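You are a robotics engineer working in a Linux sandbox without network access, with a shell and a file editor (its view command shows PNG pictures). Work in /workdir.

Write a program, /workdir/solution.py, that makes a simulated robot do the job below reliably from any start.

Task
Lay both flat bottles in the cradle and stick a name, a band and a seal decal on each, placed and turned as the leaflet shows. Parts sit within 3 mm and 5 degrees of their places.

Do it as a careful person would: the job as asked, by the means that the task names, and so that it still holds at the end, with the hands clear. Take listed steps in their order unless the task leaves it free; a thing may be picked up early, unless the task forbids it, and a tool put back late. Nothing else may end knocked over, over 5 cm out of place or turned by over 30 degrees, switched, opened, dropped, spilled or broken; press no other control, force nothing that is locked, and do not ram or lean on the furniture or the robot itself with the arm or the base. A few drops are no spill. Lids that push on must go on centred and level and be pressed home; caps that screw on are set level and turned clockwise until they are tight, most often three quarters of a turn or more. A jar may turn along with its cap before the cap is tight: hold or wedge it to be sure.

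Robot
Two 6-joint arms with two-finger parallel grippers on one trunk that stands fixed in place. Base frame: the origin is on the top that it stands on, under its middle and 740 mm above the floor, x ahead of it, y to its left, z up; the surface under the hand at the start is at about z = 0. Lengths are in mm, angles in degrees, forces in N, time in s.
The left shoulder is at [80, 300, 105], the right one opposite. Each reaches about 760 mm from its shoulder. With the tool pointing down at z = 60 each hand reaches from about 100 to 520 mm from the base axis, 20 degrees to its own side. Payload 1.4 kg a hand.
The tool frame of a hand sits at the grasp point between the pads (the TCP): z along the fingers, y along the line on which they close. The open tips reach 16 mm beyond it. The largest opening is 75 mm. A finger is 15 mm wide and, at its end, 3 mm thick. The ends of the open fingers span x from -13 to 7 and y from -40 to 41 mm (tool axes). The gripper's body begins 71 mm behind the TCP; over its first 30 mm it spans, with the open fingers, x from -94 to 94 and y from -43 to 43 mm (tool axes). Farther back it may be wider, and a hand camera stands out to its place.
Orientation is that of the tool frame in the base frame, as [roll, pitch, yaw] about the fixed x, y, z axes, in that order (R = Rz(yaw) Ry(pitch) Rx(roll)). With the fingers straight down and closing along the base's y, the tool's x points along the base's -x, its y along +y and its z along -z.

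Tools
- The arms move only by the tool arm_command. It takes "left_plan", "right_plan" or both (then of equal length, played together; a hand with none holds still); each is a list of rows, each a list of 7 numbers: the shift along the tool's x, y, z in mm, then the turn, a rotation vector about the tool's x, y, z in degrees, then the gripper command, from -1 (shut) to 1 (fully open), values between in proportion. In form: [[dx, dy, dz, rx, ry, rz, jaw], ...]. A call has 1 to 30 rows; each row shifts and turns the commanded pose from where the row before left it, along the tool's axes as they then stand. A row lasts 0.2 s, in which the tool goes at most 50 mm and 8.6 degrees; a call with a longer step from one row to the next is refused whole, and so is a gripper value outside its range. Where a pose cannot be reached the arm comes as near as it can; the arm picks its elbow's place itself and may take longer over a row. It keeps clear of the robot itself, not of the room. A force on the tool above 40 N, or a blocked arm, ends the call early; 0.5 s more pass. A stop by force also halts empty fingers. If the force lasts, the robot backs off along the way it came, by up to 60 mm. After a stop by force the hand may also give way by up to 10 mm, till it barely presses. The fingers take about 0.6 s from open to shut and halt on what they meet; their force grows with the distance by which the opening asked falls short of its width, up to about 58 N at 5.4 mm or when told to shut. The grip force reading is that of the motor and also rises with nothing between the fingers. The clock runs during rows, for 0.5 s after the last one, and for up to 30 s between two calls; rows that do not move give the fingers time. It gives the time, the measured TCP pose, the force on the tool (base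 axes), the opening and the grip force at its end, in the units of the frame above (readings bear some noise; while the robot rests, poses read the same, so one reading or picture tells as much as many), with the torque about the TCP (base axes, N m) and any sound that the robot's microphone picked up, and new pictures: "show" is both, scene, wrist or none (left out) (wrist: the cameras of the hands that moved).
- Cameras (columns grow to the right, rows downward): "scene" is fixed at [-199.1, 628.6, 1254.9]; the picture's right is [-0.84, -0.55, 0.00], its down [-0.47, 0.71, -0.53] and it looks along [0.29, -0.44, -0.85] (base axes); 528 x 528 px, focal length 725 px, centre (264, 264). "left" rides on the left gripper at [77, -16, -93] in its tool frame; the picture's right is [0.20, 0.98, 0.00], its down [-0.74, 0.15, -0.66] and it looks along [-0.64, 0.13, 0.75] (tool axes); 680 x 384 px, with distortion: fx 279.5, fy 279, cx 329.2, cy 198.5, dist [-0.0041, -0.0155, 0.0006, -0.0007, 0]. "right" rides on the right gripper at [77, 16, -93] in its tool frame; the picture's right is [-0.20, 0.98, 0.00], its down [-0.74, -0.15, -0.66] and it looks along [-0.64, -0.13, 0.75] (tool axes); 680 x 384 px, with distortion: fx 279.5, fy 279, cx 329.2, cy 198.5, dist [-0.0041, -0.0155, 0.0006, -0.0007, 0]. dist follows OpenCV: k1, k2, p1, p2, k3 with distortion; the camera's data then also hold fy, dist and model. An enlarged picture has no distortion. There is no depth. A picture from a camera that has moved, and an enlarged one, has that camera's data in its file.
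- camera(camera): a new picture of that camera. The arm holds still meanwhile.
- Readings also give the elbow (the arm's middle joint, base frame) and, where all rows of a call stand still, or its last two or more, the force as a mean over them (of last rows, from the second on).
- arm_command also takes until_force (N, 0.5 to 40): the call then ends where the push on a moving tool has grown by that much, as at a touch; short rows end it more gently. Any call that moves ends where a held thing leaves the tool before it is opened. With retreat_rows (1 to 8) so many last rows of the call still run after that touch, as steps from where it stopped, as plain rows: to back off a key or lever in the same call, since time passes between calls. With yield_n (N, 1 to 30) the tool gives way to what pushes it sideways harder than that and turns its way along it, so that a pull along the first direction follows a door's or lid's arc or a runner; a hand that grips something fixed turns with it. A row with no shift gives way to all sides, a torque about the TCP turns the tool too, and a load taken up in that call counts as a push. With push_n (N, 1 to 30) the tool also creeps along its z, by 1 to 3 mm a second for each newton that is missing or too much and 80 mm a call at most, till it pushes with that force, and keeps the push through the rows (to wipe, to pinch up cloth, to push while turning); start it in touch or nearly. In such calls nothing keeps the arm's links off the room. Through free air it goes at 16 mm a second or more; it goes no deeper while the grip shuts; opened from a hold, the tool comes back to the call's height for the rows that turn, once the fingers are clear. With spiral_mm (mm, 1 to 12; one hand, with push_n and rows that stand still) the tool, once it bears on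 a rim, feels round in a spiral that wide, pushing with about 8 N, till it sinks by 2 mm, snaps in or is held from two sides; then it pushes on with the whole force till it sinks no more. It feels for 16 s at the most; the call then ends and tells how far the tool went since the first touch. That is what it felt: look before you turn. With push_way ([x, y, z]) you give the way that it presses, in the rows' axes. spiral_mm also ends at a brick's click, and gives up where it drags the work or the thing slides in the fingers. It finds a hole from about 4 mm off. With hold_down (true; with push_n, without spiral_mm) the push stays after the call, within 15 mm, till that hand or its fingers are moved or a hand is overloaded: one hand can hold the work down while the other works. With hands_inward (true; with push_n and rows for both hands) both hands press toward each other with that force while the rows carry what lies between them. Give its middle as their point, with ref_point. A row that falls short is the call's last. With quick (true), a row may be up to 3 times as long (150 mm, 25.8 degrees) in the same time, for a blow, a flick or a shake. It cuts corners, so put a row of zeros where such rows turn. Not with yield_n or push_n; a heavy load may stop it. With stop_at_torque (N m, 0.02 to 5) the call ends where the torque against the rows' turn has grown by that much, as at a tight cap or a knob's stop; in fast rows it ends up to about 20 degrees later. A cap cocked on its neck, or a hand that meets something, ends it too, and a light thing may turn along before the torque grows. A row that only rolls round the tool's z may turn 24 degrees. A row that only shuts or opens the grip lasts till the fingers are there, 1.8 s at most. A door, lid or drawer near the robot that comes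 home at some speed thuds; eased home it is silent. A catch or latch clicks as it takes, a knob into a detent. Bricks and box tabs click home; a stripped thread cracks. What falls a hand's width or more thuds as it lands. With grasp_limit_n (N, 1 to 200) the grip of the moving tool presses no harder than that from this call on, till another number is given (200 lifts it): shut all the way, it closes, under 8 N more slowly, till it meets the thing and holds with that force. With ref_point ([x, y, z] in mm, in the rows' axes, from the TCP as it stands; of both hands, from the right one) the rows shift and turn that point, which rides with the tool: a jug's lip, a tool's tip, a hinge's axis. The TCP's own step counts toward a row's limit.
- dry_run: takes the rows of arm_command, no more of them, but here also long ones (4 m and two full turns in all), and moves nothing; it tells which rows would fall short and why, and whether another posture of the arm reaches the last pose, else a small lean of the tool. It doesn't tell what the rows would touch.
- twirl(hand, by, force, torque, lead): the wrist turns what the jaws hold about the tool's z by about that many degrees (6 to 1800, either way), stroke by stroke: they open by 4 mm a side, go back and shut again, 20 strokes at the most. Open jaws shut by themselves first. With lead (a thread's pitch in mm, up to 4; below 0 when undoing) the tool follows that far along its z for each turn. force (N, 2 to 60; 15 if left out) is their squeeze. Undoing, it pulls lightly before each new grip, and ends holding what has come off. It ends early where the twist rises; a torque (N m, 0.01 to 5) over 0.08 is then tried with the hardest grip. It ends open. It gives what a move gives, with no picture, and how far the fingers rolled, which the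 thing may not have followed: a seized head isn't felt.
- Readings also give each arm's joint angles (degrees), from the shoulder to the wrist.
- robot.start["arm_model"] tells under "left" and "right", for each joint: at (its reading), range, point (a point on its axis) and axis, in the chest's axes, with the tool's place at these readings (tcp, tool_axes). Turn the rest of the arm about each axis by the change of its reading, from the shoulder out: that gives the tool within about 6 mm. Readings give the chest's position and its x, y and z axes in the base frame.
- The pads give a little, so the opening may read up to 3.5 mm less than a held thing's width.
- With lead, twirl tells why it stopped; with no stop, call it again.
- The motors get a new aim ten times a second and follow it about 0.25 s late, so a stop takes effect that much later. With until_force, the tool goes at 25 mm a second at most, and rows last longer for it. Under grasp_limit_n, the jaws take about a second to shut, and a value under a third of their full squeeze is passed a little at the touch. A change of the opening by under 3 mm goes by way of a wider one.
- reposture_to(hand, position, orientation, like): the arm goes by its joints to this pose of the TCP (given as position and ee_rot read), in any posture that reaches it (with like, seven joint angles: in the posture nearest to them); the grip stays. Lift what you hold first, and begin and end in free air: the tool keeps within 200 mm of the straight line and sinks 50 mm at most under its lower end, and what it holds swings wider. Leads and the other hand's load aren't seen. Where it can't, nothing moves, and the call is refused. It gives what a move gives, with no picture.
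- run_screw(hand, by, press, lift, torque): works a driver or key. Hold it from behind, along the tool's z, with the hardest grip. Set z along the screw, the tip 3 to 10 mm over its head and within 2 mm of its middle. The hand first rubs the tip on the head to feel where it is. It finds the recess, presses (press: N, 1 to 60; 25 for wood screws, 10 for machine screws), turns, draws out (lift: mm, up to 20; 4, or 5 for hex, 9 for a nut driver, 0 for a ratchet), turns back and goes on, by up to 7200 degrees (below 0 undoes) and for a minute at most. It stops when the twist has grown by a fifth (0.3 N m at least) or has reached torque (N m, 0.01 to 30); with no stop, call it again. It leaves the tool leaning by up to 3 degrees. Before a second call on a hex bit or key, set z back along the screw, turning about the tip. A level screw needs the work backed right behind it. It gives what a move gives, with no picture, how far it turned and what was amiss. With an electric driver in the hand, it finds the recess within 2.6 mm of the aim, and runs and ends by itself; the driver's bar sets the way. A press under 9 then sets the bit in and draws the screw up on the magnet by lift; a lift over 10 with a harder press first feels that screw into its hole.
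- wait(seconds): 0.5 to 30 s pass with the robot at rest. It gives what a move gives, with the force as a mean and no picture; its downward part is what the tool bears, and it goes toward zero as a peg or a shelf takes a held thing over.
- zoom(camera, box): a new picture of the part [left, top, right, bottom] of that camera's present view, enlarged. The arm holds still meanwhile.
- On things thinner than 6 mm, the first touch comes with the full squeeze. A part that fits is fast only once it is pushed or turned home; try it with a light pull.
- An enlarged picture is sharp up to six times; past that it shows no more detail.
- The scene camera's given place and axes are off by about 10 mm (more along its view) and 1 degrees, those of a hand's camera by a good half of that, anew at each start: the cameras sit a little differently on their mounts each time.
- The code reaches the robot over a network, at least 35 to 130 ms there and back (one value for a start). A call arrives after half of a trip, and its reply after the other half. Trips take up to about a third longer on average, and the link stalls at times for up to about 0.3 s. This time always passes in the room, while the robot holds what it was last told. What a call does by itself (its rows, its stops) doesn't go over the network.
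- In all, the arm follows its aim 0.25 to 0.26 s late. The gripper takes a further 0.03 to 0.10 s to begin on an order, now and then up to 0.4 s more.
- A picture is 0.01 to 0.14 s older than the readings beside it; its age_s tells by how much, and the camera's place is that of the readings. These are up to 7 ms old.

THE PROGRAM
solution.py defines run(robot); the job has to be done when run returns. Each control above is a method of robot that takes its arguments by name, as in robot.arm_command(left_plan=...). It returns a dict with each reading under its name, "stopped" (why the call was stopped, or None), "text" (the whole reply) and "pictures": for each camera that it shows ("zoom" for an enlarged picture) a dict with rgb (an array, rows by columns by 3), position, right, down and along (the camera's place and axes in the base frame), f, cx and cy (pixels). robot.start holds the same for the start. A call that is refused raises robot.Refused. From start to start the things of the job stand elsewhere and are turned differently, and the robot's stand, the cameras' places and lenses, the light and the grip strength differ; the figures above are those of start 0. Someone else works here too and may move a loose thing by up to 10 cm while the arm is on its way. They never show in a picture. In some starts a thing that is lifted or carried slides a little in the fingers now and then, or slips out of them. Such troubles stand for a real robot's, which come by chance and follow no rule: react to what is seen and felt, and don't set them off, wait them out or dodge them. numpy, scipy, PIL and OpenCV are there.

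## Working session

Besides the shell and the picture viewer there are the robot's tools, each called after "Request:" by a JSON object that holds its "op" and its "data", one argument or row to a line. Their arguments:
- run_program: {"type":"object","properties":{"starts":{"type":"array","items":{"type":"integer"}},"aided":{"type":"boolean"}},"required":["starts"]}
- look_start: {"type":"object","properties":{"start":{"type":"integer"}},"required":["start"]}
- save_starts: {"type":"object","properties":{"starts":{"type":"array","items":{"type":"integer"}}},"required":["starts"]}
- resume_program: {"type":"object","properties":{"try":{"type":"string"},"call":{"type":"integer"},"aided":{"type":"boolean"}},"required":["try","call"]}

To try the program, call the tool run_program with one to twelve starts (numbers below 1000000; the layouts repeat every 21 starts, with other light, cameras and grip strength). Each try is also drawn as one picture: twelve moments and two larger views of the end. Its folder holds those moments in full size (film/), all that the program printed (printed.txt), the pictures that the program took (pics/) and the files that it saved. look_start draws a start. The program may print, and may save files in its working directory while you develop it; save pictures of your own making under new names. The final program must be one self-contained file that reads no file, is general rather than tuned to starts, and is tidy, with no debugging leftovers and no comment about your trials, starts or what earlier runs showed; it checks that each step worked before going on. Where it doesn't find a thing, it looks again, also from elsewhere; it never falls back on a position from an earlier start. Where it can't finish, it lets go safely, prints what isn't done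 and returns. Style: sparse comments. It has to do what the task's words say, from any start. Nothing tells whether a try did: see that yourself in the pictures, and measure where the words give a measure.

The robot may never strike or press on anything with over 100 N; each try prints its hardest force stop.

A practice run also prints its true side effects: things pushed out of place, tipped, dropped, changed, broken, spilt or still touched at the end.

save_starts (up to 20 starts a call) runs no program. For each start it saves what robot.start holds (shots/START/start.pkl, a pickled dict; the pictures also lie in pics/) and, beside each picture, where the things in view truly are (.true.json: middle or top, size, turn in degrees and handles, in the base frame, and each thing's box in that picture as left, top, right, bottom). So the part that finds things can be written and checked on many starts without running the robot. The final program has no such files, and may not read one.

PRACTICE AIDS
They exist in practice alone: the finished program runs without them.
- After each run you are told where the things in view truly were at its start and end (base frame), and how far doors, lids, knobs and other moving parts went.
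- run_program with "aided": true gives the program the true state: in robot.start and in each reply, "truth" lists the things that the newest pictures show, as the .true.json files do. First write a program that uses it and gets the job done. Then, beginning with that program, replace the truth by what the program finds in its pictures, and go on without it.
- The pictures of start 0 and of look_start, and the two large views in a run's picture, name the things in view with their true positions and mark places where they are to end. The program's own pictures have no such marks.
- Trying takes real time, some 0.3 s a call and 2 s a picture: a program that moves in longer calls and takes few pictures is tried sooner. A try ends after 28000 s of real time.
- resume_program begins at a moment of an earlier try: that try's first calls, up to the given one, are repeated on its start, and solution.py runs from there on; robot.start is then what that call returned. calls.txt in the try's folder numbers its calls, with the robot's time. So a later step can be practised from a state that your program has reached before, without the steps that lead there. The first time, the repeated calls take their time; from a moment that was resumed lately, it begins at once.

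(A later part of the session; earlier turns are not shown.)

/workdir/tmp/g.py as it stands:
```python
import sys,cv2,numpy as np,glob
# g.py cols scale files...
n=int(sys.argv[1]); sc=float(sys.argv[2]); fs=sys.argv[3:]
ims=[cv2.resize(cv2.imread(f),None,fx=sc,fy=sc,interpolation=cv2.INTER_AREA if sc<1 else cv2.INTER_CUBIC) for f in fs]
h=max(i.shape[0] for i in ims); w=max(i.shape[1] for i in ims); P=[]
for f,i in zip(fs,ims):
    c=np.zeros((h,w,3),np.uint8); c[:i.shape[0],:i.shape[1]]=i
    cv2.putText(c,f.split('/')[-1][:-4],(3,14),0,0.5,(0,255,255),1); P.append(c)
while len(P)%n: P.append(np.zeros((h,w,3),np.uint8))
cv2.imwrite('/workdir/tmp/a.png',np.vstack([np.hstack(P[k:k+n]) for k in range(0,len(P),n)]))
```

```bash
cd /workdir && ls runs | tail -15 && wc -l dev/*.py && cat tmp/l.sh && cat tmp/whole.py && cat runs/135_*111*/log.txt | cut -c1-220 | head -80
```

```text
132_start49
133_start36
134_start49
135_start106
135_start108
135_start111
135_start112
135_start113
135_start114
135_start115
135_start116
135_start117
135_start120
135_start121
135_start123
    90 dev/arm0.py
   222 dev/belief.py
   128 dev/bottles.py
    46 dev/cam.py
   425 dev/decals.py
   128 dev/devtools.py
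   100 dev/edge.py
   156 dev/eyes.py
   294 dev/feeders.py
   110 dev/kin.py
    19 dev/layouts.py
     6 dev/load.py
   202 dev/move.py
   296 dev/plan.py
    72 dev/prints.py
   246 dev/rig1.py
   139 dev/room.py
   133 dev/scout.py
   119 dev/things.py
  2931 total
d=$(ls -d runs/$1* | tail -1); awk -v a=${2:-0} -v b=${3:-99999} '$1>=a && $1<=b' $d/log.txt | grep -v "${4:- fit\|settle\|print\|bear\|lead\|detect}" | sed "s/\[('.*//; s/np.float64//g; s/('\([a-z]*\)', '\(.\)[a-z]*')/\1-\2/g; s/  */ /g" | cut -c1-160
def run(robot):
    J=Labeller(Counter(robot))
    finish_job(J)
    r=J.robot.camera(camera='scene')
    print('calls',J.robot.n,[(k[0]+s[0],*(relative(J,(k,s)) or (0,0))[:2]) for k in DECALS for s in SIDE] if J.robot.truth else '')
14 fingers left 47 48 [-1.91 -0.45 -3.71 -0.02 -0.16 -0.05]
14   detect ('cradle',) [171.  39.   0.] 0.0 133 230 0.51 [167.03  39.45   0.45]
14   detect ('feeder', 'right') [ 258. -198.    5.] 0.0 47 57 0.85 [ 258.19 -193.59    5.03]
14   detect ('bottle', 'left') [170.36 110.95   0.26] 26.0 0 27 0.11 [170.36 110.95   0.26]
14   detect ('bottle', 'right') [ 309. -360.   15.] 0.0 50 60 0.91 [ 308.26 -357.06   14.6 ]
14   detect ('bottle', 'right') [ 283.89 -366.73 -165.  ] 0.0 43 60 0.78 [ 282.31 -364.47 -165.12]
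14   detect ('bottle', 'right') [170.97 -25.05   0.26] 26.0 0 43 0.09 [170.97 -25.05   0.26]
14   fit {('cradle',): [138, 179, 0.76], ('feeder', 'right'): [117, 133, 0.83], ('bottle', 'right'): [49, 58, 0.93]} 4.4
14   detect ('feeder', 'left') [300. 267. -15.] 0.0 174 202 0.77 [297.93 267.07 -16.36]
14   detect ('bottle', 'left') [167.53 110.7   -0.58] 26.0 0 47 0.08 [167.53 110.7   -0.58]
14   fit {('feeder', 'left'): [67, 68, 0.98]} 0.4
14   detect ('bottle', 'left') [141. 465.  15.] 0.0 69 98 0.15 [141.63 464.24  13.66]
14   detect ('bottle', 'left') [ 115.89  458.27 -165.  ] 0.0 67 101 0.13 [ 116.7   458.2  -166.31]
14   detect ('bottle', 'left') [167.1  111.15  -0.42] 26.0 0 1 0 [167.1  111.15  -0.42]
14   fit {('cradle',): [3, 3, 1.0]} 0.1
14   detect ('bottle', 'left') [167.1  111.15  -0.42] 26.0 0 1 0 [167.1  111.15  -0.42]
23 fingers right 44 50 [-2.51  0.37  2.75 -0.07 -0.12 -0.05]
23   fit {('cradle',): [196, 240, 0.73], ('feeder', 'right'): [18, 22, 0.88]} 0.9
23   detect ('bottle', 'left') [167.65 109.86  -0.28] 26.0 0 14 0.19 [167.65 109.86  -0.28]
23   fit {('cradle',): [54, 82, 0.39], ('feeder', 'right'): [148, 157, 0.88], ('bottle', 'right'): [42, 44, 1.0]} 2.3
23   detect ('bottle', 'left') [168.07 109.16  -0.12] 26.0 0 1 0 [168.07 109.16  -0.12]
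23   fit {('cradle',): [33, 48, 0.35], ('feeder', 'right'): [146, 199, 0.8], ('bottle', 'right'): [64, 68, 0.95]} 1.6
23   detect ('bottle', 'left') [167.85 109.15  -0.18] 26.0 0 1 0 [167.85 109.15  -0.18]
23   fit {('cradle',): [16, 21, 0.92], ('feeder', 'right'): [24, 36, 0.62], ('bottle', 'right'): [63, 120, 0.6]} 1.2
23   detect ('bottle', 'left') [167.85 109.1   -0.19] 26.0 0 1 0 [167.85 109.1   -0.19]
23 leaflet 0.82 (np.float64(408.0), np.float64(57.0), 3)
25   fit {('cradle',): [49, 55, 0.83], ('feeder', 'left'): [135, 143, 0.88]} 2.0
25   detect ('bottle', 'left') [168.22 109.07  -0.1 ] 26.0 0 19 0.15 [168.22 109.07  -0.1 ]
29   fit {('feeder', 'left'): [68, 77, 0.73]} 0.4
29   detect ('bottle', 'left') [167.98 108.84  -0.09] 26.0 0 1 0 [167.98 108.84  -0.09]
31   fit {('cradle',): [166, 194, 0.85], ('feeder', 'left'): [84, 85, 0.98]} 2.1
31   detect ('bottle', 'left') [167.98 108.44  -0.07] 26.0 0 74 0.06 [167.98 108.44  -0.07]
33   fit {('feeder', 'left'): [166, 185, 0.83]} 1.3
33   detect ('bottle', 'left') [167.97 108.6   -0.05] 26.0 0 1 0 [167.97 108.6   -0.05]
35   fit {('cradle',): [149, 184, 0.77], ('feeder', 'right'): [113, 122, 0.88], ('bottle', 'right'): [11, 11, 1.0]} 1.0
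35   detect ('bottle', 'left') [168.16 108.77  -0.03] 26.0 0 20 0.2 [168.16 108.77  -0.03]
37   fit {('cradle',): [64, 94, 0.71], ('feeder', 'left'): [203, 225, 0.84]} 3.6
37   detect ('bottle', 'left') [167.9  108.43  -0.03] 26.0 0 1 0 [167.9  108.43  -0.03]
39   fit {('cradle',): [90, 111, 0.77], ('feeder', 'left'): [104, 127, 0.68]} 1.6
39   detect ('bottle', 'left') [167.95 108.45  -0.04] 26.0 1 31 0.17 [167.99 108.79  -0.16]
41   fit {('cradle',): [140, 177, 0.77], ('feeder', 'left'): [1, 42, 0.84]} 1.4
41   fit {('cradle',): [143, 177, 0.77]} 1.4
41   detect ('bottle', 'left') [168.04 108.48  -0.02] 26.0 0 57 0.07 [168.04 108.48  -0.02]
43   fit {('cradle',): [94, 107, 0.92], ('feeder', 'left'): [141, 159, 0.8]} 2.7
43   detect ('bottle', 'left') [168.18 108.5   -0.03] 26.0 0 12 0.21 [168.18 108.5   -0.03]
45   fit {('cradle',): [207, 256, 0.73], ('feeder', 'left'): [56, 87, 0.61], ('feeder', 'right'): [67, 78, 0.89], ('bottle', 'right'): [14, 15, 0.83]} 4.2
45   detect ('bottle', 'left') [168.43 108.66  -0.06] 26.0 0 45 0.08 [168.43 108.66  -0.06]
```

```bash
cd /workdir && grep -h TEXT runs/135_*/log.txt | cut -c1-260 | head -60; for d in runs/135_*; do echo $d $(grep -c TEXT $d/log.txt); done
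```

```text
203 TEXT stops so far: 1
203 TEXT stopped in row 4 (right hand): the arm was blocked (hand on something outside); the commanded pose is now the measured one
204 TEXT stops so far: 1
205 TEXT stops so far: 1
206 TEXT stops so far: 1
207 TEXT stops so far: 1
209 TEXT stops so far: 1
211 TEXT stops so far: 1
212 TEXT stops so far: 1
213 TEXT stops so far: 1
214 TEXT stops so far: 1
216 TEXT stops so far: 1
217 TEXT stops so far: 1
219 TEXT stops so far: 1
220 TEXT stops so far: 1
221 TEXT stops so far: 1
222 TEXT stops so far: 1
223 TEXT stops so far: 1
224 TEXT stops so far: 1
225 TEXT stops so far: 1
226 TEXT stops so far: 1
227 TEXT stops so far: 1
228 TEXT stops so far: 1
229 TEXT stops so far: 1
230 TEXT stops so far: 1
231 TEXT stops so far: 1
232 TEXT stops so far: 1
233 TEXT stops so far: 1
234 TEXT stops so far: 1
235 TEXT stops so far: 1
236 TEXT stops so far: 1
237 TEXT stops so far: 1
239 TEXT stops so far: 1
241 TEXT stops so far: 1
242 TEXT stops so far: 1
243 TEXT stops so far: 1
244 TEXT stops so far: 1
246 TEXT stops so far: 1
247 TEXT stops so far: 1
249 TEXT stops so far: 1
251 TEXT stops so far: 1
252 TEXT stops so far: 1
253 TEXT stops so far: 1
254 TEXT stops so far: 1
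255 TEXT stops so far: 1
256 TEXT stops so far: 1
257 TEXT stops so far: 1
258 TEXT stops so far: 1
259 TEXT stops so far: 1
260 TEXT stops so far: 1
261 TEXT stops so far: 1
262 TEXT stops so far: 1
263 TEXT stops so far: 1
264 TEXT stops so far: 1
265 TEXT stops so far: 1
266 TEXT stops so far: 1
267 TEXT stops so far: 1
268 TEXT stops so far: 1
269 TEXT stops so far: 1
270 TEXT stops so far: 1
runs/135_start106 0
runs/135_start108 570
runs/135_start111 0
runs/135_start112 0
runs/135_start113 617
runs/135_start114 1
runs/135_start115 0
runs/135_start116 552
runs/135_start117 1
runs/135_start120 386
runs/135_start121 0
runs/135_start123 0
```

```bash
cd /workdir && grep TEXT runs/135_*/log.txt | grep -v "stops so far" | cut -c1-300; cat dev/scout.py
```

```text
runs/135_start108/log.txt:203 TEXT stopped in row 4 (right hand): the arm was blocked (hand on something outside); the commanded pose is now the measured one
runs/135_start108/log.txt:847 TEXT left hand out of reach, approached as far as the arm can: row 3 (row 3: the arm would meet the robot's body; short by 5.0 mm and 1.0 degrees)
runs/135_start113/log.txt:100 TEXT stopped in row 7 (right hand): the held thing left the tool; the commanded pose is now the measured one
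runs/135_start113/log.txt:261 TEXT stopped in row 4 (left hand): the arm was blocked (hand on something outside); the commanded pose is now the measured one
runs/135_start113/log.txt:287 TEXT stopped in row 4 (left hand): the arm was blocked (hand on something outside); the commanded pose is now the measured one
runs/135_start113/log.txt:310 TEXT stopped in row 4 (left hand): the arm was blocked (hand on something outside); the commanded pose is now the measured one
runs/135_start113/log.txt:334 TEXT stopped in row 4 (left hand): the arm was blocked (hand on something outside); the commanded pose is now the measured one
runs/135_start113/log.txt:975 TEXT right hand out of reach, approached as far as the arm can: row 2 (row 2: the arm would meet the robot's body; short by 6.0 mm and 2.0 degrees)
runs/135_start114/log.txt:910 TEXT left hand out of reach, approached as far as the arm can: row 1 (row 1: the arm would meet the robot's body; short by 4.0 mm and 1.0 degrees)
runs/135_start116/log.txt:239 TEXT stopped in row 4 (left hand): the arm was blocked (hand on something outside); the commanded pose is now the measured one
runs/135_start116/log.txt:261 TEXT stopped in row 4 (left hand): the arm was blocked (hand on something outside); the commanded pose is now the measured one
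runs/135_start116/log.txt:282 TEXT stopped in row 4 (left hand): the arm was blocked (hand on something outside); the commanded pose is now the measured one
runs/135_start116/log.txt:306 TEXT stopped in row 3 (left hand): the arm was blocked (hand on something outside); the commanded pose is now the measured one
runs/135_start116/log.txt:732 TEXT left hand out of reach, approached as far as the arm can: row 3 (row 3: the arm would meet the other arm; short by 3.0 mm and 0.0 degrees)
runs/135_start116/log.txt:900 TEXT right hand out of reach, approached as far as the arm can: row 1 (row 1: the arm would meet the robot's body; short by 3.0 mm and 1.0 degrees)
runs/135_start117/log.txt:476 TEXT right hand out of reach, approached as far as the arm can: row 6 (row 6: the arm would meet the robot's body; short by 8.0 mm and 2.0 degrees)
runs/135_start120/log.txt:433 TEXT stopped in row 9 (left hand): the arm was blocked; the commanded pose is now the measured one
runs/135_start120/log.txt:437 TEXT stopped in row 9 (left hand): the arm was blocked; the commanded pose is now the measured one
runs/135_start120/log.txt:441 TEXT stopped in row 9 (left hand): the arm was blocked; the commanded pose is now the measured one


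# ---------------------------------------------------------------- going about and looking round

def area(x, y, a=130, b=130):
    return patch(flat_pose(x, y, 0), a, b)


class Scout(Planner):
    """Moves the arms through the room, one at a time, and finds the things."""

    def travel(self, h, goal, alone=True):
        if alone:
            self.park(OTHER[h])
        if h in self.adrift:
            self.cmd[h] = self.q(h)
        for margin in (22.0, 12.0):
            way = self.space(h).path(self.cmd[h], goal, margin)
            if way is None:
                continue
            if self.follow(h, way):
                return
            legs = np.linalg.norm(np.diff(way, axis=0), axis=1)
            far = np.linalg.norm(np.array(way) - self.q(h), axis=1)
            self.follow(h, [self.cmd[h], *way[np.argmin(far[:-1] + far[1:] - legs)::-1]])
            raise Trouble("the %s arm was stopped on its way" % h)
        raise Trouble("there is no free way for the %s arm" % h)

    def travel_to(self, h, T, alone=True):
        q = self.belief.joints(h, T)
        if joint_room(q) < 0.5:
            raise Trouble("a pose is out of reach")
        self.travel(h, q, alone)
        self.resync(h)

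    def park(self, h):
        if np.abs(self.q(h) - PARK).max() > 5:
            self.travel(h, PARK, False)

    def look_at(self, points, dist, hands=SIDE, steep=50, away=()):
        for _ in range(4):
            options = [self.viewpoint(h, points, dist, steep, away) for h in hands]
            _, h, q = min(options, key=lambda o: o[0] + 15 * (np.abs(self.q(o[1]) - PARK).max() < 5))
            if q is not None:
                try:
                    self.travel(h, q)
                    return self.shoot(h)
                except Trouble as trouble:
                    note("TROUBLE look", trouble)
                    away = [*away, (forward(h, q) @ self.belief.mount(h))[:3, 3]]
        raise Trouble("there is no place to look from")

    def scan(self, view, keys=THINGS):
        self.update(self.prepare(view))
        for key in keys:
            if key not in self.belief.known:
                self.detect(view, key)

    def replay(self, views):
        for view in views:
            self.belief.moved(view.stance.hand, 90)
            self.scan(view)

    def survey(self):
        for h in SIDE:
            self.follow(h, [self.cmd[h], np.array([self.cmd[h][0], -12, 93, 83, 90, 0])])
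            self.park(h)
        views = {}
        for h, s in SIDE.items():
            areas = [area(160, 470 * s, 110, 70), area(280, 380 * s), area(250, 200 * s), area(230, 30 * s, 150)]
            views[h] = [self.look_at(points, 330, [h]) for points in areas]
            while not self.find_fingers(views[h]):
                if len(views[h]) > 7:
                    raise Trouble("the %s fingers can't be made out" % h)
                views[h].append(self.look_at(area(280, self.rng.uniform(100, 450) * s, 60, 60), 260, [h]))
            self.replay(views[h][::-1])
        self.find_leaflet(views["left"] + views["right"])
        for key in THINGS:
            if key not in self.belief.known:
                self.search(key)
        for h in ("right", "left"):
            places = []
            for _ in range(2):
                views[h].append(self.look_at(self.extent(CRADLE), 230, [h], away=places))
                self.update(views[h][-1])
                places.append(views[h][-1].told[:3, 3])
        self.belief.doubt(0.08)
        for h in ("right", "left"):
            self.find_fingers(views[h])
            self.replay(views[h])

    def search(self, key, near=None):
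        self.belief.forget(key)
        s = SIDE.get(key[-1], 0)
        areas = [area(270, 350 * s), area(160, 470 * s, 110, 90), area(240, 180 * s), area(340, 480 * s), area(200, 40 * s)]
        places = []
        for points in ([] if near is None else [area(*near)]) + areas * 2:
            view = self.look_at(points, 330, away=places)
            self.scan(view, [key])
            if key in self.belief.known:
                return view
            places.append(view.told[:3, 3])
        raise Trouble("the %s can't be found" % " ".join(key[::-1]))

    def locate(self, key, hands=SIDE, away=()):
        """Takes a close look at a thing, and looks for it anew if it isn't where it was."""
        for _ in range(3):
            if key not in self.belief.known:
                self.search(key)
            view = self.look_at(self.extent(key), 200, hands, 40, away)
            if self.confirm(view, key):
                return view
            away = [*away, view.told[:3, 3]]
            if key not in self.belief.known:
                self.search(key, self.belief.thing(key)[:2, 3])
        raise Trouble("the %s can't be made out" % " ".join(key[::-1]))

    def confirm(self, view, key):
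        found, missed = self.update(view)
        if key in missed and key != CRADLE:
            self.belief.forget(key)
            self.detect(view, key)
        return key in found

    def expect(self, h, key):
        """A look on the way to a thing. A thing that has moved ends the step; a poor view of it doesn't."""
        view, before = self.shoot(h), self.belief.thing(key)
        if key in self.update(view)[1]:
            self.detect(view, key)
            if np.any(np.array(apart(before, self.belief.thing(key))) > 5):
                raise Trouble("the %s has moved" % key[0])
            return False
        return True
```

```bash
cd /workdir && cat dev/belief.py
```

```text
# ---------------------------------------------------------------- where things and hands truly are

Fit = namedtuple("Fit", "x P hits surprise")
Hits = namedtuple("Hits", "good tried weakest")
TRIM = np.array([0.0, 25.0, 80.0, 75.0, 90.0, 0.0])
MASSES = [(1, (0, 0, 130), 1.3), (2, (-50, 0, 125), 1.0), (3, (-40, 0, 60), 0.45), (4, (0, 0, 0), 0.4),
          (5, (5, 0, 85), 0.7)]


def gravity_torque(hand, q):
    F, s = link_frames(hand, q), SIDE[hand]
    axes = [-s * F[0][:3, 2], F[1][:3, 1], F[2][:3, 1], F[3][:3, 1], -s * F[4][:3, 0], -s * F[5][:3, 2]]
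    torque = np.zeros(6)
    for k, centre, mass in MASSES:
        p = apply(F[k], centre)
        for j in range(k + 1):
            d = p - F[j][:3, 3]
            torque[j] += 0.00981 * mass * (d[0] * axes[j][1] - d[1] * axes[j][0])
    return torque


def tally(points):
    """Counts edge points, each given by the way it faces and by its miss; also the share of near ones for the worst way."""
    ways, miss = points[:, :2] / (np.linalg.norm(points[:, :2], axis=1)[:, None] + 1e-9), points[:, 2:]
    near, tried = (w.T @ ways + 3 * np.eye(2) for w in (ways * (miss < 2), ways))
    return Hits(int((miss < 1.1).sum()), len(points), float(np.linalg.eigvals(np.linalg.solve(tried, near)).real.min()))


class Stance:
    """An arm as its motors read it; `lag` is command less reading."""

    def __init__(self, hand, q, lag=np.zeros(6), gap=75.0):
        self.hand, self.q, self.gap = hand, q, gap
        self.read, self.load, self.push = forward(hand, q)[:3, 3], gravity_torque(hand, q), np.tanh(lag / 0.2)
        self.side = (np.tanh(self.load / (1, 0.4, 1, 0.1, 0.1, 1)) - (0, 1, 1, 1, 0, 0)) * (0, 1, 0, 1, 1, 0)


class Belief:
    """Kalman filter over the arms' errors, the cameras' mounts and the places of things."""

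    def __init__(self, mounts):
        self.mounts, self.at, self.rest, self.known = mounts, {}, {}, set()
        self.x, self.P, self.prior = np.zeros(0), np.zeros((0, 0)), np.zeros(0)
        self.trim = {h: Stance(h, TRIM) for h in SIDE}
        for h in SIDE:
            self.set((h, "base"), (1.8, 1.8, 1.8, 0.35, 0.6, 0.4), (0, 0, 0, 0, -1, 0))
            self.set((h, "joint"), (0.4, 0.6, 0.7, 3.2, 2.0, 3.0))
            self.set((h, "sag"), (0.01, 0.03, 0.07, 0.22, 0.25, 0.25), (0, 0.06, 0.03, 0.43, 0.65, 0.4))
            self.set((h, "play"), (0.06,) * 6, (-0.14, -0.05, -0.04, -0.06, -0.05, -0.07))
            self.set((h, "backlash"), (0.01, 0.22, 0.01, 0.12, 0.12, 0.01), (0, 0.15, 0, 0.08, 0.08, 0))
            self.set((h, "mount"), (4, 4, 11, 0.6, 0.6, 0.6))
            self.set((h, "now"), (0.1,) * 6)

    def set(self, key, sigma, value=0.0):
        if key not in self.at:
            n = len(self.x)
            self.at[key] = np.arange(n, n + len(sigma))
            self.x, self.P, self.prior = (np.pad(a, (0, len(sigma))) for a in (self.x, self.P, self.prior))
        i = self.at[key]
        self.x[i], self.P[i], self.P[:, i] = value, 0, 0
        self.P[i, i], self.prior[i] = np.square(sigma), sigma if key[0] in SIDE else 30
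        self.known.add(key)

    def doubt(self, keep):
        """Keeps only this share of what the pictures have told, before they are gone through again."""
        P = np.linalg.inv(keep * np.linalg.inv(self.P) + (1 - keep) * np.diag(self.prior ** -2))
        self.P = (P + P.T) / 2

    def forget(self, key):
        """The states stay in place, unused until the thing is set anew."""
        self.known.discard(key)

    def loosen(self, key, sigma):
        i = self.at[key]
        self.P[i, i] += np.square(sigma)

    def moved(self, hand, degrees):
        """The part of an arm's error that no model covers fades as the arm moves."""
        i, keep = self.at[hand, "now"], math.exp(-degrees / 25) * 0.9
        self.x[i] *= keep
        self.P[i] *= keep
        self.P[:, i] *= keep
        self.P[i, i] += 0.1 ** 2 * (1 - keep ** 2)

    def base(self, hand, x):
        """An arm's errors grow from a posture in which its tool is about where it is read."""
        bent = forward(hand, TRIM + x[self.at[hand, "joint"]] + x[self.at[hand, "sag"]] * self.trim[hand].load)
        return pose(None, self.trim[hand].read) @ twist(x[self.at[hand, "base"]]) @ pose(None, -bent[:3, 3])

    def bias(self, st, x):
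        part = {k: x[self.at[st.hand, k]] for k in ("joint", "sag", "play", "backlash", "now")}
        return part["joint"] + part["now"] + part["sag"] * st.load + part["play"] * st.push + part["backlash"] * st.side

    def tool(self, st, x=None):
        x = self.x if x is None else x
        return self.base(st.hand, x) @ forward(st.hand, st.q + self.bias(st, x))

    def joints(self, hand, T, lag=np.zeros(6)):
        """Readings at which the tool is truly at T."""
        q = inverse(hand, inv(self.base(hand, self.x)) @ T)
        return None if q is None else q - self.bias(Stance(hand, q, lag), self.x)

    def mount(self, hand, x=None):
        return self.mounts[hand] @ twist((self.x if x is None else x)[self.at[hand, "mount"]])

    def camera(self, view, x=None):
        return self.tool(view.stance, x) @ self.mount(view.stance.hand, x)

    def thing(self, key, x=None):
        """A lying thing's pose in the room; a held one's pose in the tool's frame."""
        v = (self.x if x is None else x)[self.at[key]]
        return self.rest[key] @ twist(v) if key[0] == "held" else flat_pose(*v, self.rest.get(key, 0.0))

    def seen_from(self, view, key, x=None):
        x = self.x if x is None else x
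        if key[0] in ("fingers", "held"):
            T = inv(self.mount(key[1], x))
            return T @ self.thing(key, x) if key[0] == "held" else T
        return inv(self.camera(view, x)) @ self.thing(key, x)

    def slope(self, view, key):
        """How a thing's pose in the camera's frame changes with the state."""
        parts = [key] if key in self.at else []
        parts += [(view.stance.hand, k) for k in ("mount", "base", "joint", "sag", "play", "backlash", "now")]
        J, back = np.zeros((6, len(self.x))), inv(self.seen_from(view, key))
        for i in np.concatenate([self.at[k] for k in parts]):
            x = self.x.copy()
            x[i] += 0.01
            D = self.seen_from(view, key, x) @ back
            J[:, i] = np.r_[D[:3, 3], D[2, 1], D[0, 2], D[1, 0]] / 0.01
        return J

    def attach(self, view, key):
        """A thing that was just placed by a picture shares the error of that picture's camera."""
        J, i = self.slope(view, key), self.at[key]
        weight = np.c_[np.eye(3), np.cross(np.eye(3), self.seen_from(view, key)[:3, 3]).T]
        weight = np.r_[weight, np.c_[np.zeros((3, 3)), 60 * np.eye(3)]]
        own, F = weight @ J[:, i], np.eye(len(self.x))
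        J[:, i] = 0
        F[i] -= np.linalg.lstsq(own, weight @ J, rcond=None)[0]
        self.P = F @ self.P @ F.T

    def covered(self, view, Q, x=None):
        """Which points, given in the camera's frame, are hidden by fingers, arms or things."""
        boxes = [(self.seen_from(view, key, x) @ T, half) for key, (T, half) in view.screens]
        balls = placed(inv(self.camera(view, x)), view.balls)
        return (sample(view.mask, view.pixel(Q)) > 0.5) | behind_boxes(Q, boxes) | behind_balls(Q, balls)

    def contours(self, view, solids, x):
        """For each solid, the points of its outline that should be in sight."""
        out = []
        for solid in solids:
            T = self.seen_from(view, solid.key, x)
            p, normal = outline(view, T, solid.corners)
            ok = p[:, 2] > solid.cut
            if solid.key[0] != "fingers" and len(p):
                ok &= ~self.covered(view, apply(T, p), x)
            if solid.key[0] == "bottle" and self.rest[solid.key]:
                ok &= ~behind_boxes(1.3 * apply(T, p), [(T @ HEEL_STOP[0], HEEL_STOP[1])])
            if ok.any():
                out.append((solid, p[ok], normal[ok], view.pixel(apply(T, p[ok]))))
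        return out

    def gradient(self, view, key, p, normal, x, slopes):
        Q = apply(self.seen_from(view, key, x), p)
        g = np.c_[normal, -(normal * Q[:, :2]).sum(1) / Q[:, 2]] * view.f[0] / Q[:, 2:]
        return view.pixel(Q), np.c_[g, np.cross(Q, g)] @ slopes[key]

    def search(self, view, solids, slopes):
        """Tries out the few ways in which the picture is most uncertain; gives the best state and its roughness."""
        parts = self.contours(view, solids, self.x)
        if sum(len(p) for _, p, _, _ in parts) < 12:
            return self.x, 0.0
        J = np.concatenate([np.stack([self.gradient(view, s.key, p, n * 0 + e, self.x, slopes)[1] for e in np.eye(2)], 1)
                            for s, p, n, _ in parts])
        root = np.linalg.cholesky(self.P)
        U, S, Vt = np.linalg.svd(J.reshape(-1, len(self.x)) @ root, full_matrices=False)
        spread = S / math.sqrt(len(J))
        n = min(int((spread > 2).sum()), 4)
        if not n:
            return self.x, 3 * spread[0]
        step = max(2.5, (np.prod(6.6 * spread[:n]) / 30000) ** (1 / n))
        z = np.stack(np.meshgrid(*[np.arange(-int(3.3 * s / step), int(3.3 * s / step) + 1) * step / s
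                                   for s in spread[:n]]), -1).reshape(-1, n)
        z = z[(z ** 2).sum(1) < 11].astype(np.float32)
        modes, score, k = (U[:, :n] * S[:n]).reshape(-1, 2, n).astype(np.float32), -0.4 * (z ** 2).sum(1), 0
        every = len(J) // 160 + 1
        for solid, p, normal, uv in parts:
            at = uv[::every].astype(np.float32) + np.einsum("nij,hj->hni", modes[k:k + len(p):every], z)
            fall = -(sample(colour_slope(view, solid.colour, 0.6 * step), at) * normal[::every]).sum(2)
            score += np.clip(fall / (2 * solid.least), -0.3, 1).sum(1)
            k += len(p)
        return self.x + root @ Vt[:n].T @ z[np.argmax(score)], 1.5 * step + 3 * spread[n]

    def fit(self, view, solids):
        """State and covariance that agree with the picture, and for each thing how many of its edge points did."""
        slopes = {k: self.slope(view, k) for k in {s.key for s in solids}}
        x, reach = self.search(view, solids, slopes)
        grain = max(1.0, view.f[0] / 400)
        x, reach, info = x.copy(), np.clip(reach, 4 * grain, 14 * grain), np.linalg.inv(self.P)
        while True:
            found, hits = [], {}
            for solid, p, normal, uv in self.contours(view, solids, x):
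                offset, steep = find_edges(colour_map(view, solid.colour), uv, normal, reach, solid.least)
                found.append((solid.key, p, normal, uv + normal * offset[:, None], steep > 0))
            for scale in (reach / 2.5, reach / 4, reach / 5):
                H, pull, points = info.copy(), info @ (x - self.x), {}
                for key, p, normal, edge, met in found:
                    uv, J = self.gradient(view, key, p, normal, x, slopes)
                    r = ((uv - edge) * normal).sum(1)
                    w = met / (1 + (r / scale) ** 2) ** 1.5 / (2.5 * scale) ** 2
                    H += J.T @ (J * w[:, None])
                    pull += J.T @ (w * r)
                    ways = J[:, self.at[key][:2]] if key in self.at else normal
                    points.setdefault(key, []).append(np.c_[ways, np.where(met, np.abs(r) / grain, 9)])
                x -= np.linalg.solve(H, pull)
            if reach <= 2.5 * grain:
                P, hits = np.linalg.inv(H), {key: tally(np.concatenate(rows)) for key, rows in points.items()}
                return Fit(x, (P + P.T) / 2, hits, float((x - self.x) @ info @ (x - self.x)))
            reach = max(2.5 * grain, reach * 0.6)
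```

```bash
cd /workdir && ls runs/135_start111 runs/135_start111/ov runs/135_start111/pics | head -90
```

```text
runs/135_start111:
args.txt
calls.txt
film
film.png
log.txt
ov
pics
printed.txt
solution.py

runs/135_start111/ov:
014.jpg
023.jpg
025.jpg
029.jpg
031.jpg
033.jpg
035.jpg
037.jpg
039.jpg
041.jpg
043.jpg
045.jpg

runs/135_start111/pics:
000_left.json
000_left.png
000_right.json
000_right.png
000_scene.json
000_scene.png
010_left.json
010_left.png
012_left.json
012_left.png
015_left.json
015_left.png
017_left.json
017_left.png
021_right.json
021_right.png
024_right.json
024_right.png
026_right.json
026_right.png
029_right.json
029_right.png
032_right.json
032_right.png
038_left.json
038_left.png
040_left.json
040_left.png
043_left.json
043_left.png
046_left.json
046_left.png
049_left.json
049_left.png
051_left.json
051_left.png
054_left.json
054_left.png
056_left.json
056_left.png
059_left.json
059_left.png
062_scene.json
062_scene.png
```

```bash
cd /workdir && cat dev/eyes.py; python tmp/g.py 2 1 runs/135_start111/pics/010_left.png runs/135_start111/pics/012_left.png runs/135_start111/pics/038_left.png runs/135_start111/pics/040_left.png
```

```text
# ---------------------------------------------------------------- looking

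class Eyes(Arms):
    """Finds the things and keeps the belief up to date."""

    def __init__(self, robot):
        super().__init__(robot)
        self.slots = {(kind, side): (side, flat_pose(*d.on_feeder, 0, LINER_Z + 0.3))
                      for kind, d in DECALS.items() for side in SIDE}
        self.holding, self.leaflet, self.rng = {}, None, np.random.default_rng(0)

    def things(self, h=None):
        return [k for k in THINGS + [("held", h)] if k in self.belief.known]

    def solids(self, key):
        if key == CRADLE:
            return cradle_solids([side for side in SIDE if not self.belief.rest.get(("bottle", side))])
        if key[0] == "feeder":
            return feeder_solids(key, self.stock(key[1]))
        return [Solid(key, BOTTLE, "red", 18, 16 if key[0] == "bottle" and self.belief.rest[key] else -1)]

    def stock(self, side):
        return [(kind, T) for (kind, _), (feeder, T) in self.slots.items() if feeder == side]

    def seat(self, side):
        return self.belief.thing(CRADLE) @ pose(None, (SEAT_X, SIDE[side] * BED_Y, SEAT_Z))

    def body(self, h):
        return arm_balls(h, self.q(h), hand_balls(h, self.opening(h)))

    def true_body(self, h, q, gap):
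        B = self.belief
        return placed(B.base(h, B.x), arm_balls(h, q + B.bias(Stance(h, q), B.x), hand_balls(h, gap)))

    def shoot(self, h, points=None):
        """A picture from a hand's camera; an enlarged one of the points, if there are any."""
        if points is None:
            picture = self.robot.camera(camera=h)["pictures"][h]
        else:
            lens = self.lens[h]
            uv = lens.pixel(apply(inv(self.tool(h) @ self.belief.mount(h)), points))
            size = lens.size * np.clip((np.ptp(uv, axis=0) / lens.size).max(), 0.25, 0.9)
            corner = np.clip((uv.min(0) + uv.max(0) - size) / 2, 0, lens.size - size)
            picture = self.robot.zoom(camera=h, box=[int(v) for v in (*corner, *(corner + size))])["pictures"]["zoom"]
        view = View(picture, self.stance(h))
        view.balls = np.r_[MAST, self.body(OTHER[h]), self.body(h)[:12]]
        return self.prepare(view)

    def prepare(self, view):
        h = view.stance.hand
        view.mask = finger_mask(view, self.belief.mount(h), view.stance.gap)
        view.screens = [(key, b) for key in self.things(h) for b in screens_of(key)]
        return view

    def accept(self, fit):
        self.belief.x, self.belief.P = fit.x, fit.P

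    def find_fingers(self, views):
        """The camera's place on the hand, from the fingers' outline against the brighter backgrounds."""
        h, view = views[0].stance.hand, copy.copy(views[0])
        grey = np.sort([v.rgb.mean(2) for v in views], 0)[-2].astype(np.float32)
        view.maps = {"dark": -cv2.GaussianBlur(np.minimum(grey, np.median(grey[:190])), (0, 0), 0.6)}
        fit = self.belief.fit(view, finger_solids(h, view.stance.gap))
        good, tried, _ = fit.hits.get(("fingers", h), (0, 1, 0))
        note("fingers", h, good, tried, fit.x[self.belief.at[h, "mount"]])
        if good > 0.7 * tried:
            self.accept(fit)
        return good > 0.7 * tried

    def agree(self, view, keys):
        """Fits things to a picture; where they agree poorly, tries whether the arm is farther off than usual."""
        solids, loose = [s for key in keys for s in self.solids(key)], copy.deepcopy(self.belief)
        fit = self.belief.fit(view, solids)
        good, tried = np.sum([n[:2] for n in fit.hits.values()] + [(0, 0)], 0)
        if tried >= 60 and (good < 0.55 * tried or fit.surprise > 25):
            loose.loosen((view.stance.hand, "now"), 0.6)
            other = loose.fit(view, solids)
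            note("  loose", good, tried, round(fit.surprise, 1), sum(n.good for n in other.hits.values()), round(other.surprise, 1))
            if sum(n.good for n in other.hits.values()) > max(0.55 * tried, good * (1.2 if fit.surprise < 25 else 0.95)):
                return other
        return fit

    def update(self, view, keys=None):
        """Fits the known things to a picture. Gives those that were confirmed and those that were missed."""
        keys, missed = self.things(view.stance.hand) if keys is None else keys, set()
        for key in keys:
            self.belief.loosen(key, 0.04)
        while keys:
            fit = self.agree(view, keys)
            share = {key: min(n.good / n.tried, 1.5 * n.weakest) for key, n in fit.hits.items() if n.tried >= 12}
            note("  fit", {k: [*v[:2], round(v[2], 2)] for k, v in fit.hits.items()}, round(fit.surprise, 1))
            if not share:
                break
            worst = min(share, key=share.get)
            if share[worst] > 0.3 and fit.surprise < 45:
                if sum(n.good for n in fit.hits.values()) < 25:
                    break
                self.accept(fit)
                return {key for key in share if share[key] >= 0.5 and fit.hits[key].good >= 25}, missed
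            keys = [key for key in share if key != worst]
            missed.add(worst)
        return set(), missed

    def region(self, key):
        x, y = PLAN[..., 0], PLAN[..., 1]
        region = (x > 40) & (x < 460)
        if key != CRADLE:
            middle = self.belief.thing(CRADLE)[1, 3] if CRADLE in self.belief.known else 0.0
            region &= SIDE[key[1]] * (y - middle) > 20
        for other in self.things():
            if other != key and other[0] == key[0]:
                region &= np.linalg.norm(PLAN - self.belief.thing(other)[:2, 3], axis=2) > 70
        return region

    def guesses(self, view, key):
        """Places (x, y, yaw, level) where a thing may be, going by the colours in a picture."""
        z, parts = pattern(key[0], self.stock(key[-1]))
        plan = plan_view(view, self.belief.camera(view), z)
        yaws = range(-180, 180, 5) if key[0] == "feeder" and len(parts) > 2 else range(-90, 90, 5)
        score, (x, y, yaw) = best_match([plan], parts, yaws, self.region(key))
        places = [(x, y, yaw, 0.0)] if score > 0.55 else []
        if key[0] == "bottle" and places:
            places.append((*((x, y) - 26 * rot("z", yaw)[:2, 0]), wrap(yaw + 180), 0.0))
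        if key[0] == "bottle" and CRADLE in self.belief.known:
            seat = self.seat(key[1])
            places.append((*seat[:2, 3], yaw_of(seat), SEAT_Z))
        return places

    def detect(self, view, key):
        """Looks for a thing anywhere in the picture, and takes it into the belief if its edges bear that out."""
        before, best = self.belief, (0.55, self.belief)
        view.screens = [s for s in view.screens if s[0] != key]
        for *place, level in self.guesses(view, key):
            self.belief = copy.deepcopy(before)
            self.belief.set(key, (3.5, 3.5, 2.5), place)
            self.belief.rest[key] = level
            if not level:
                self.belief.attach(view, key)
            fit = self.belief.fit(view, self.solids(key))
            good, tried, weakest = fit.hits.get(key, (0, 1, 0))
            share = min(good / tried, 2 * weakest) - 0.06 * (key[0] == "bottle" and abs(place[2]) > 90)
            note("  detect", key, np.array(place), level, good, tried, round(weakest, 2), fit.x[self.belief.at[key]])
            if good >= 40 and share > best[0]:
                self.accept(fit)
                best = share, self.belief
        self.belief = best[1]
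        self.prepare(view)

    def find_leaflet(self, views):
        z, parts = pattern("leaflet")
        plans = [plan_view(v, self.belief.camera(v), z) for v in views]
        score, place = best_match(plans, parts, range(-30, 31, 3), PLAN[..., 0] > 300)
        note("leaflet", round(score, 2), place)
        self.leaflet = flat_pose(*place) if score > 0.4 else None
```

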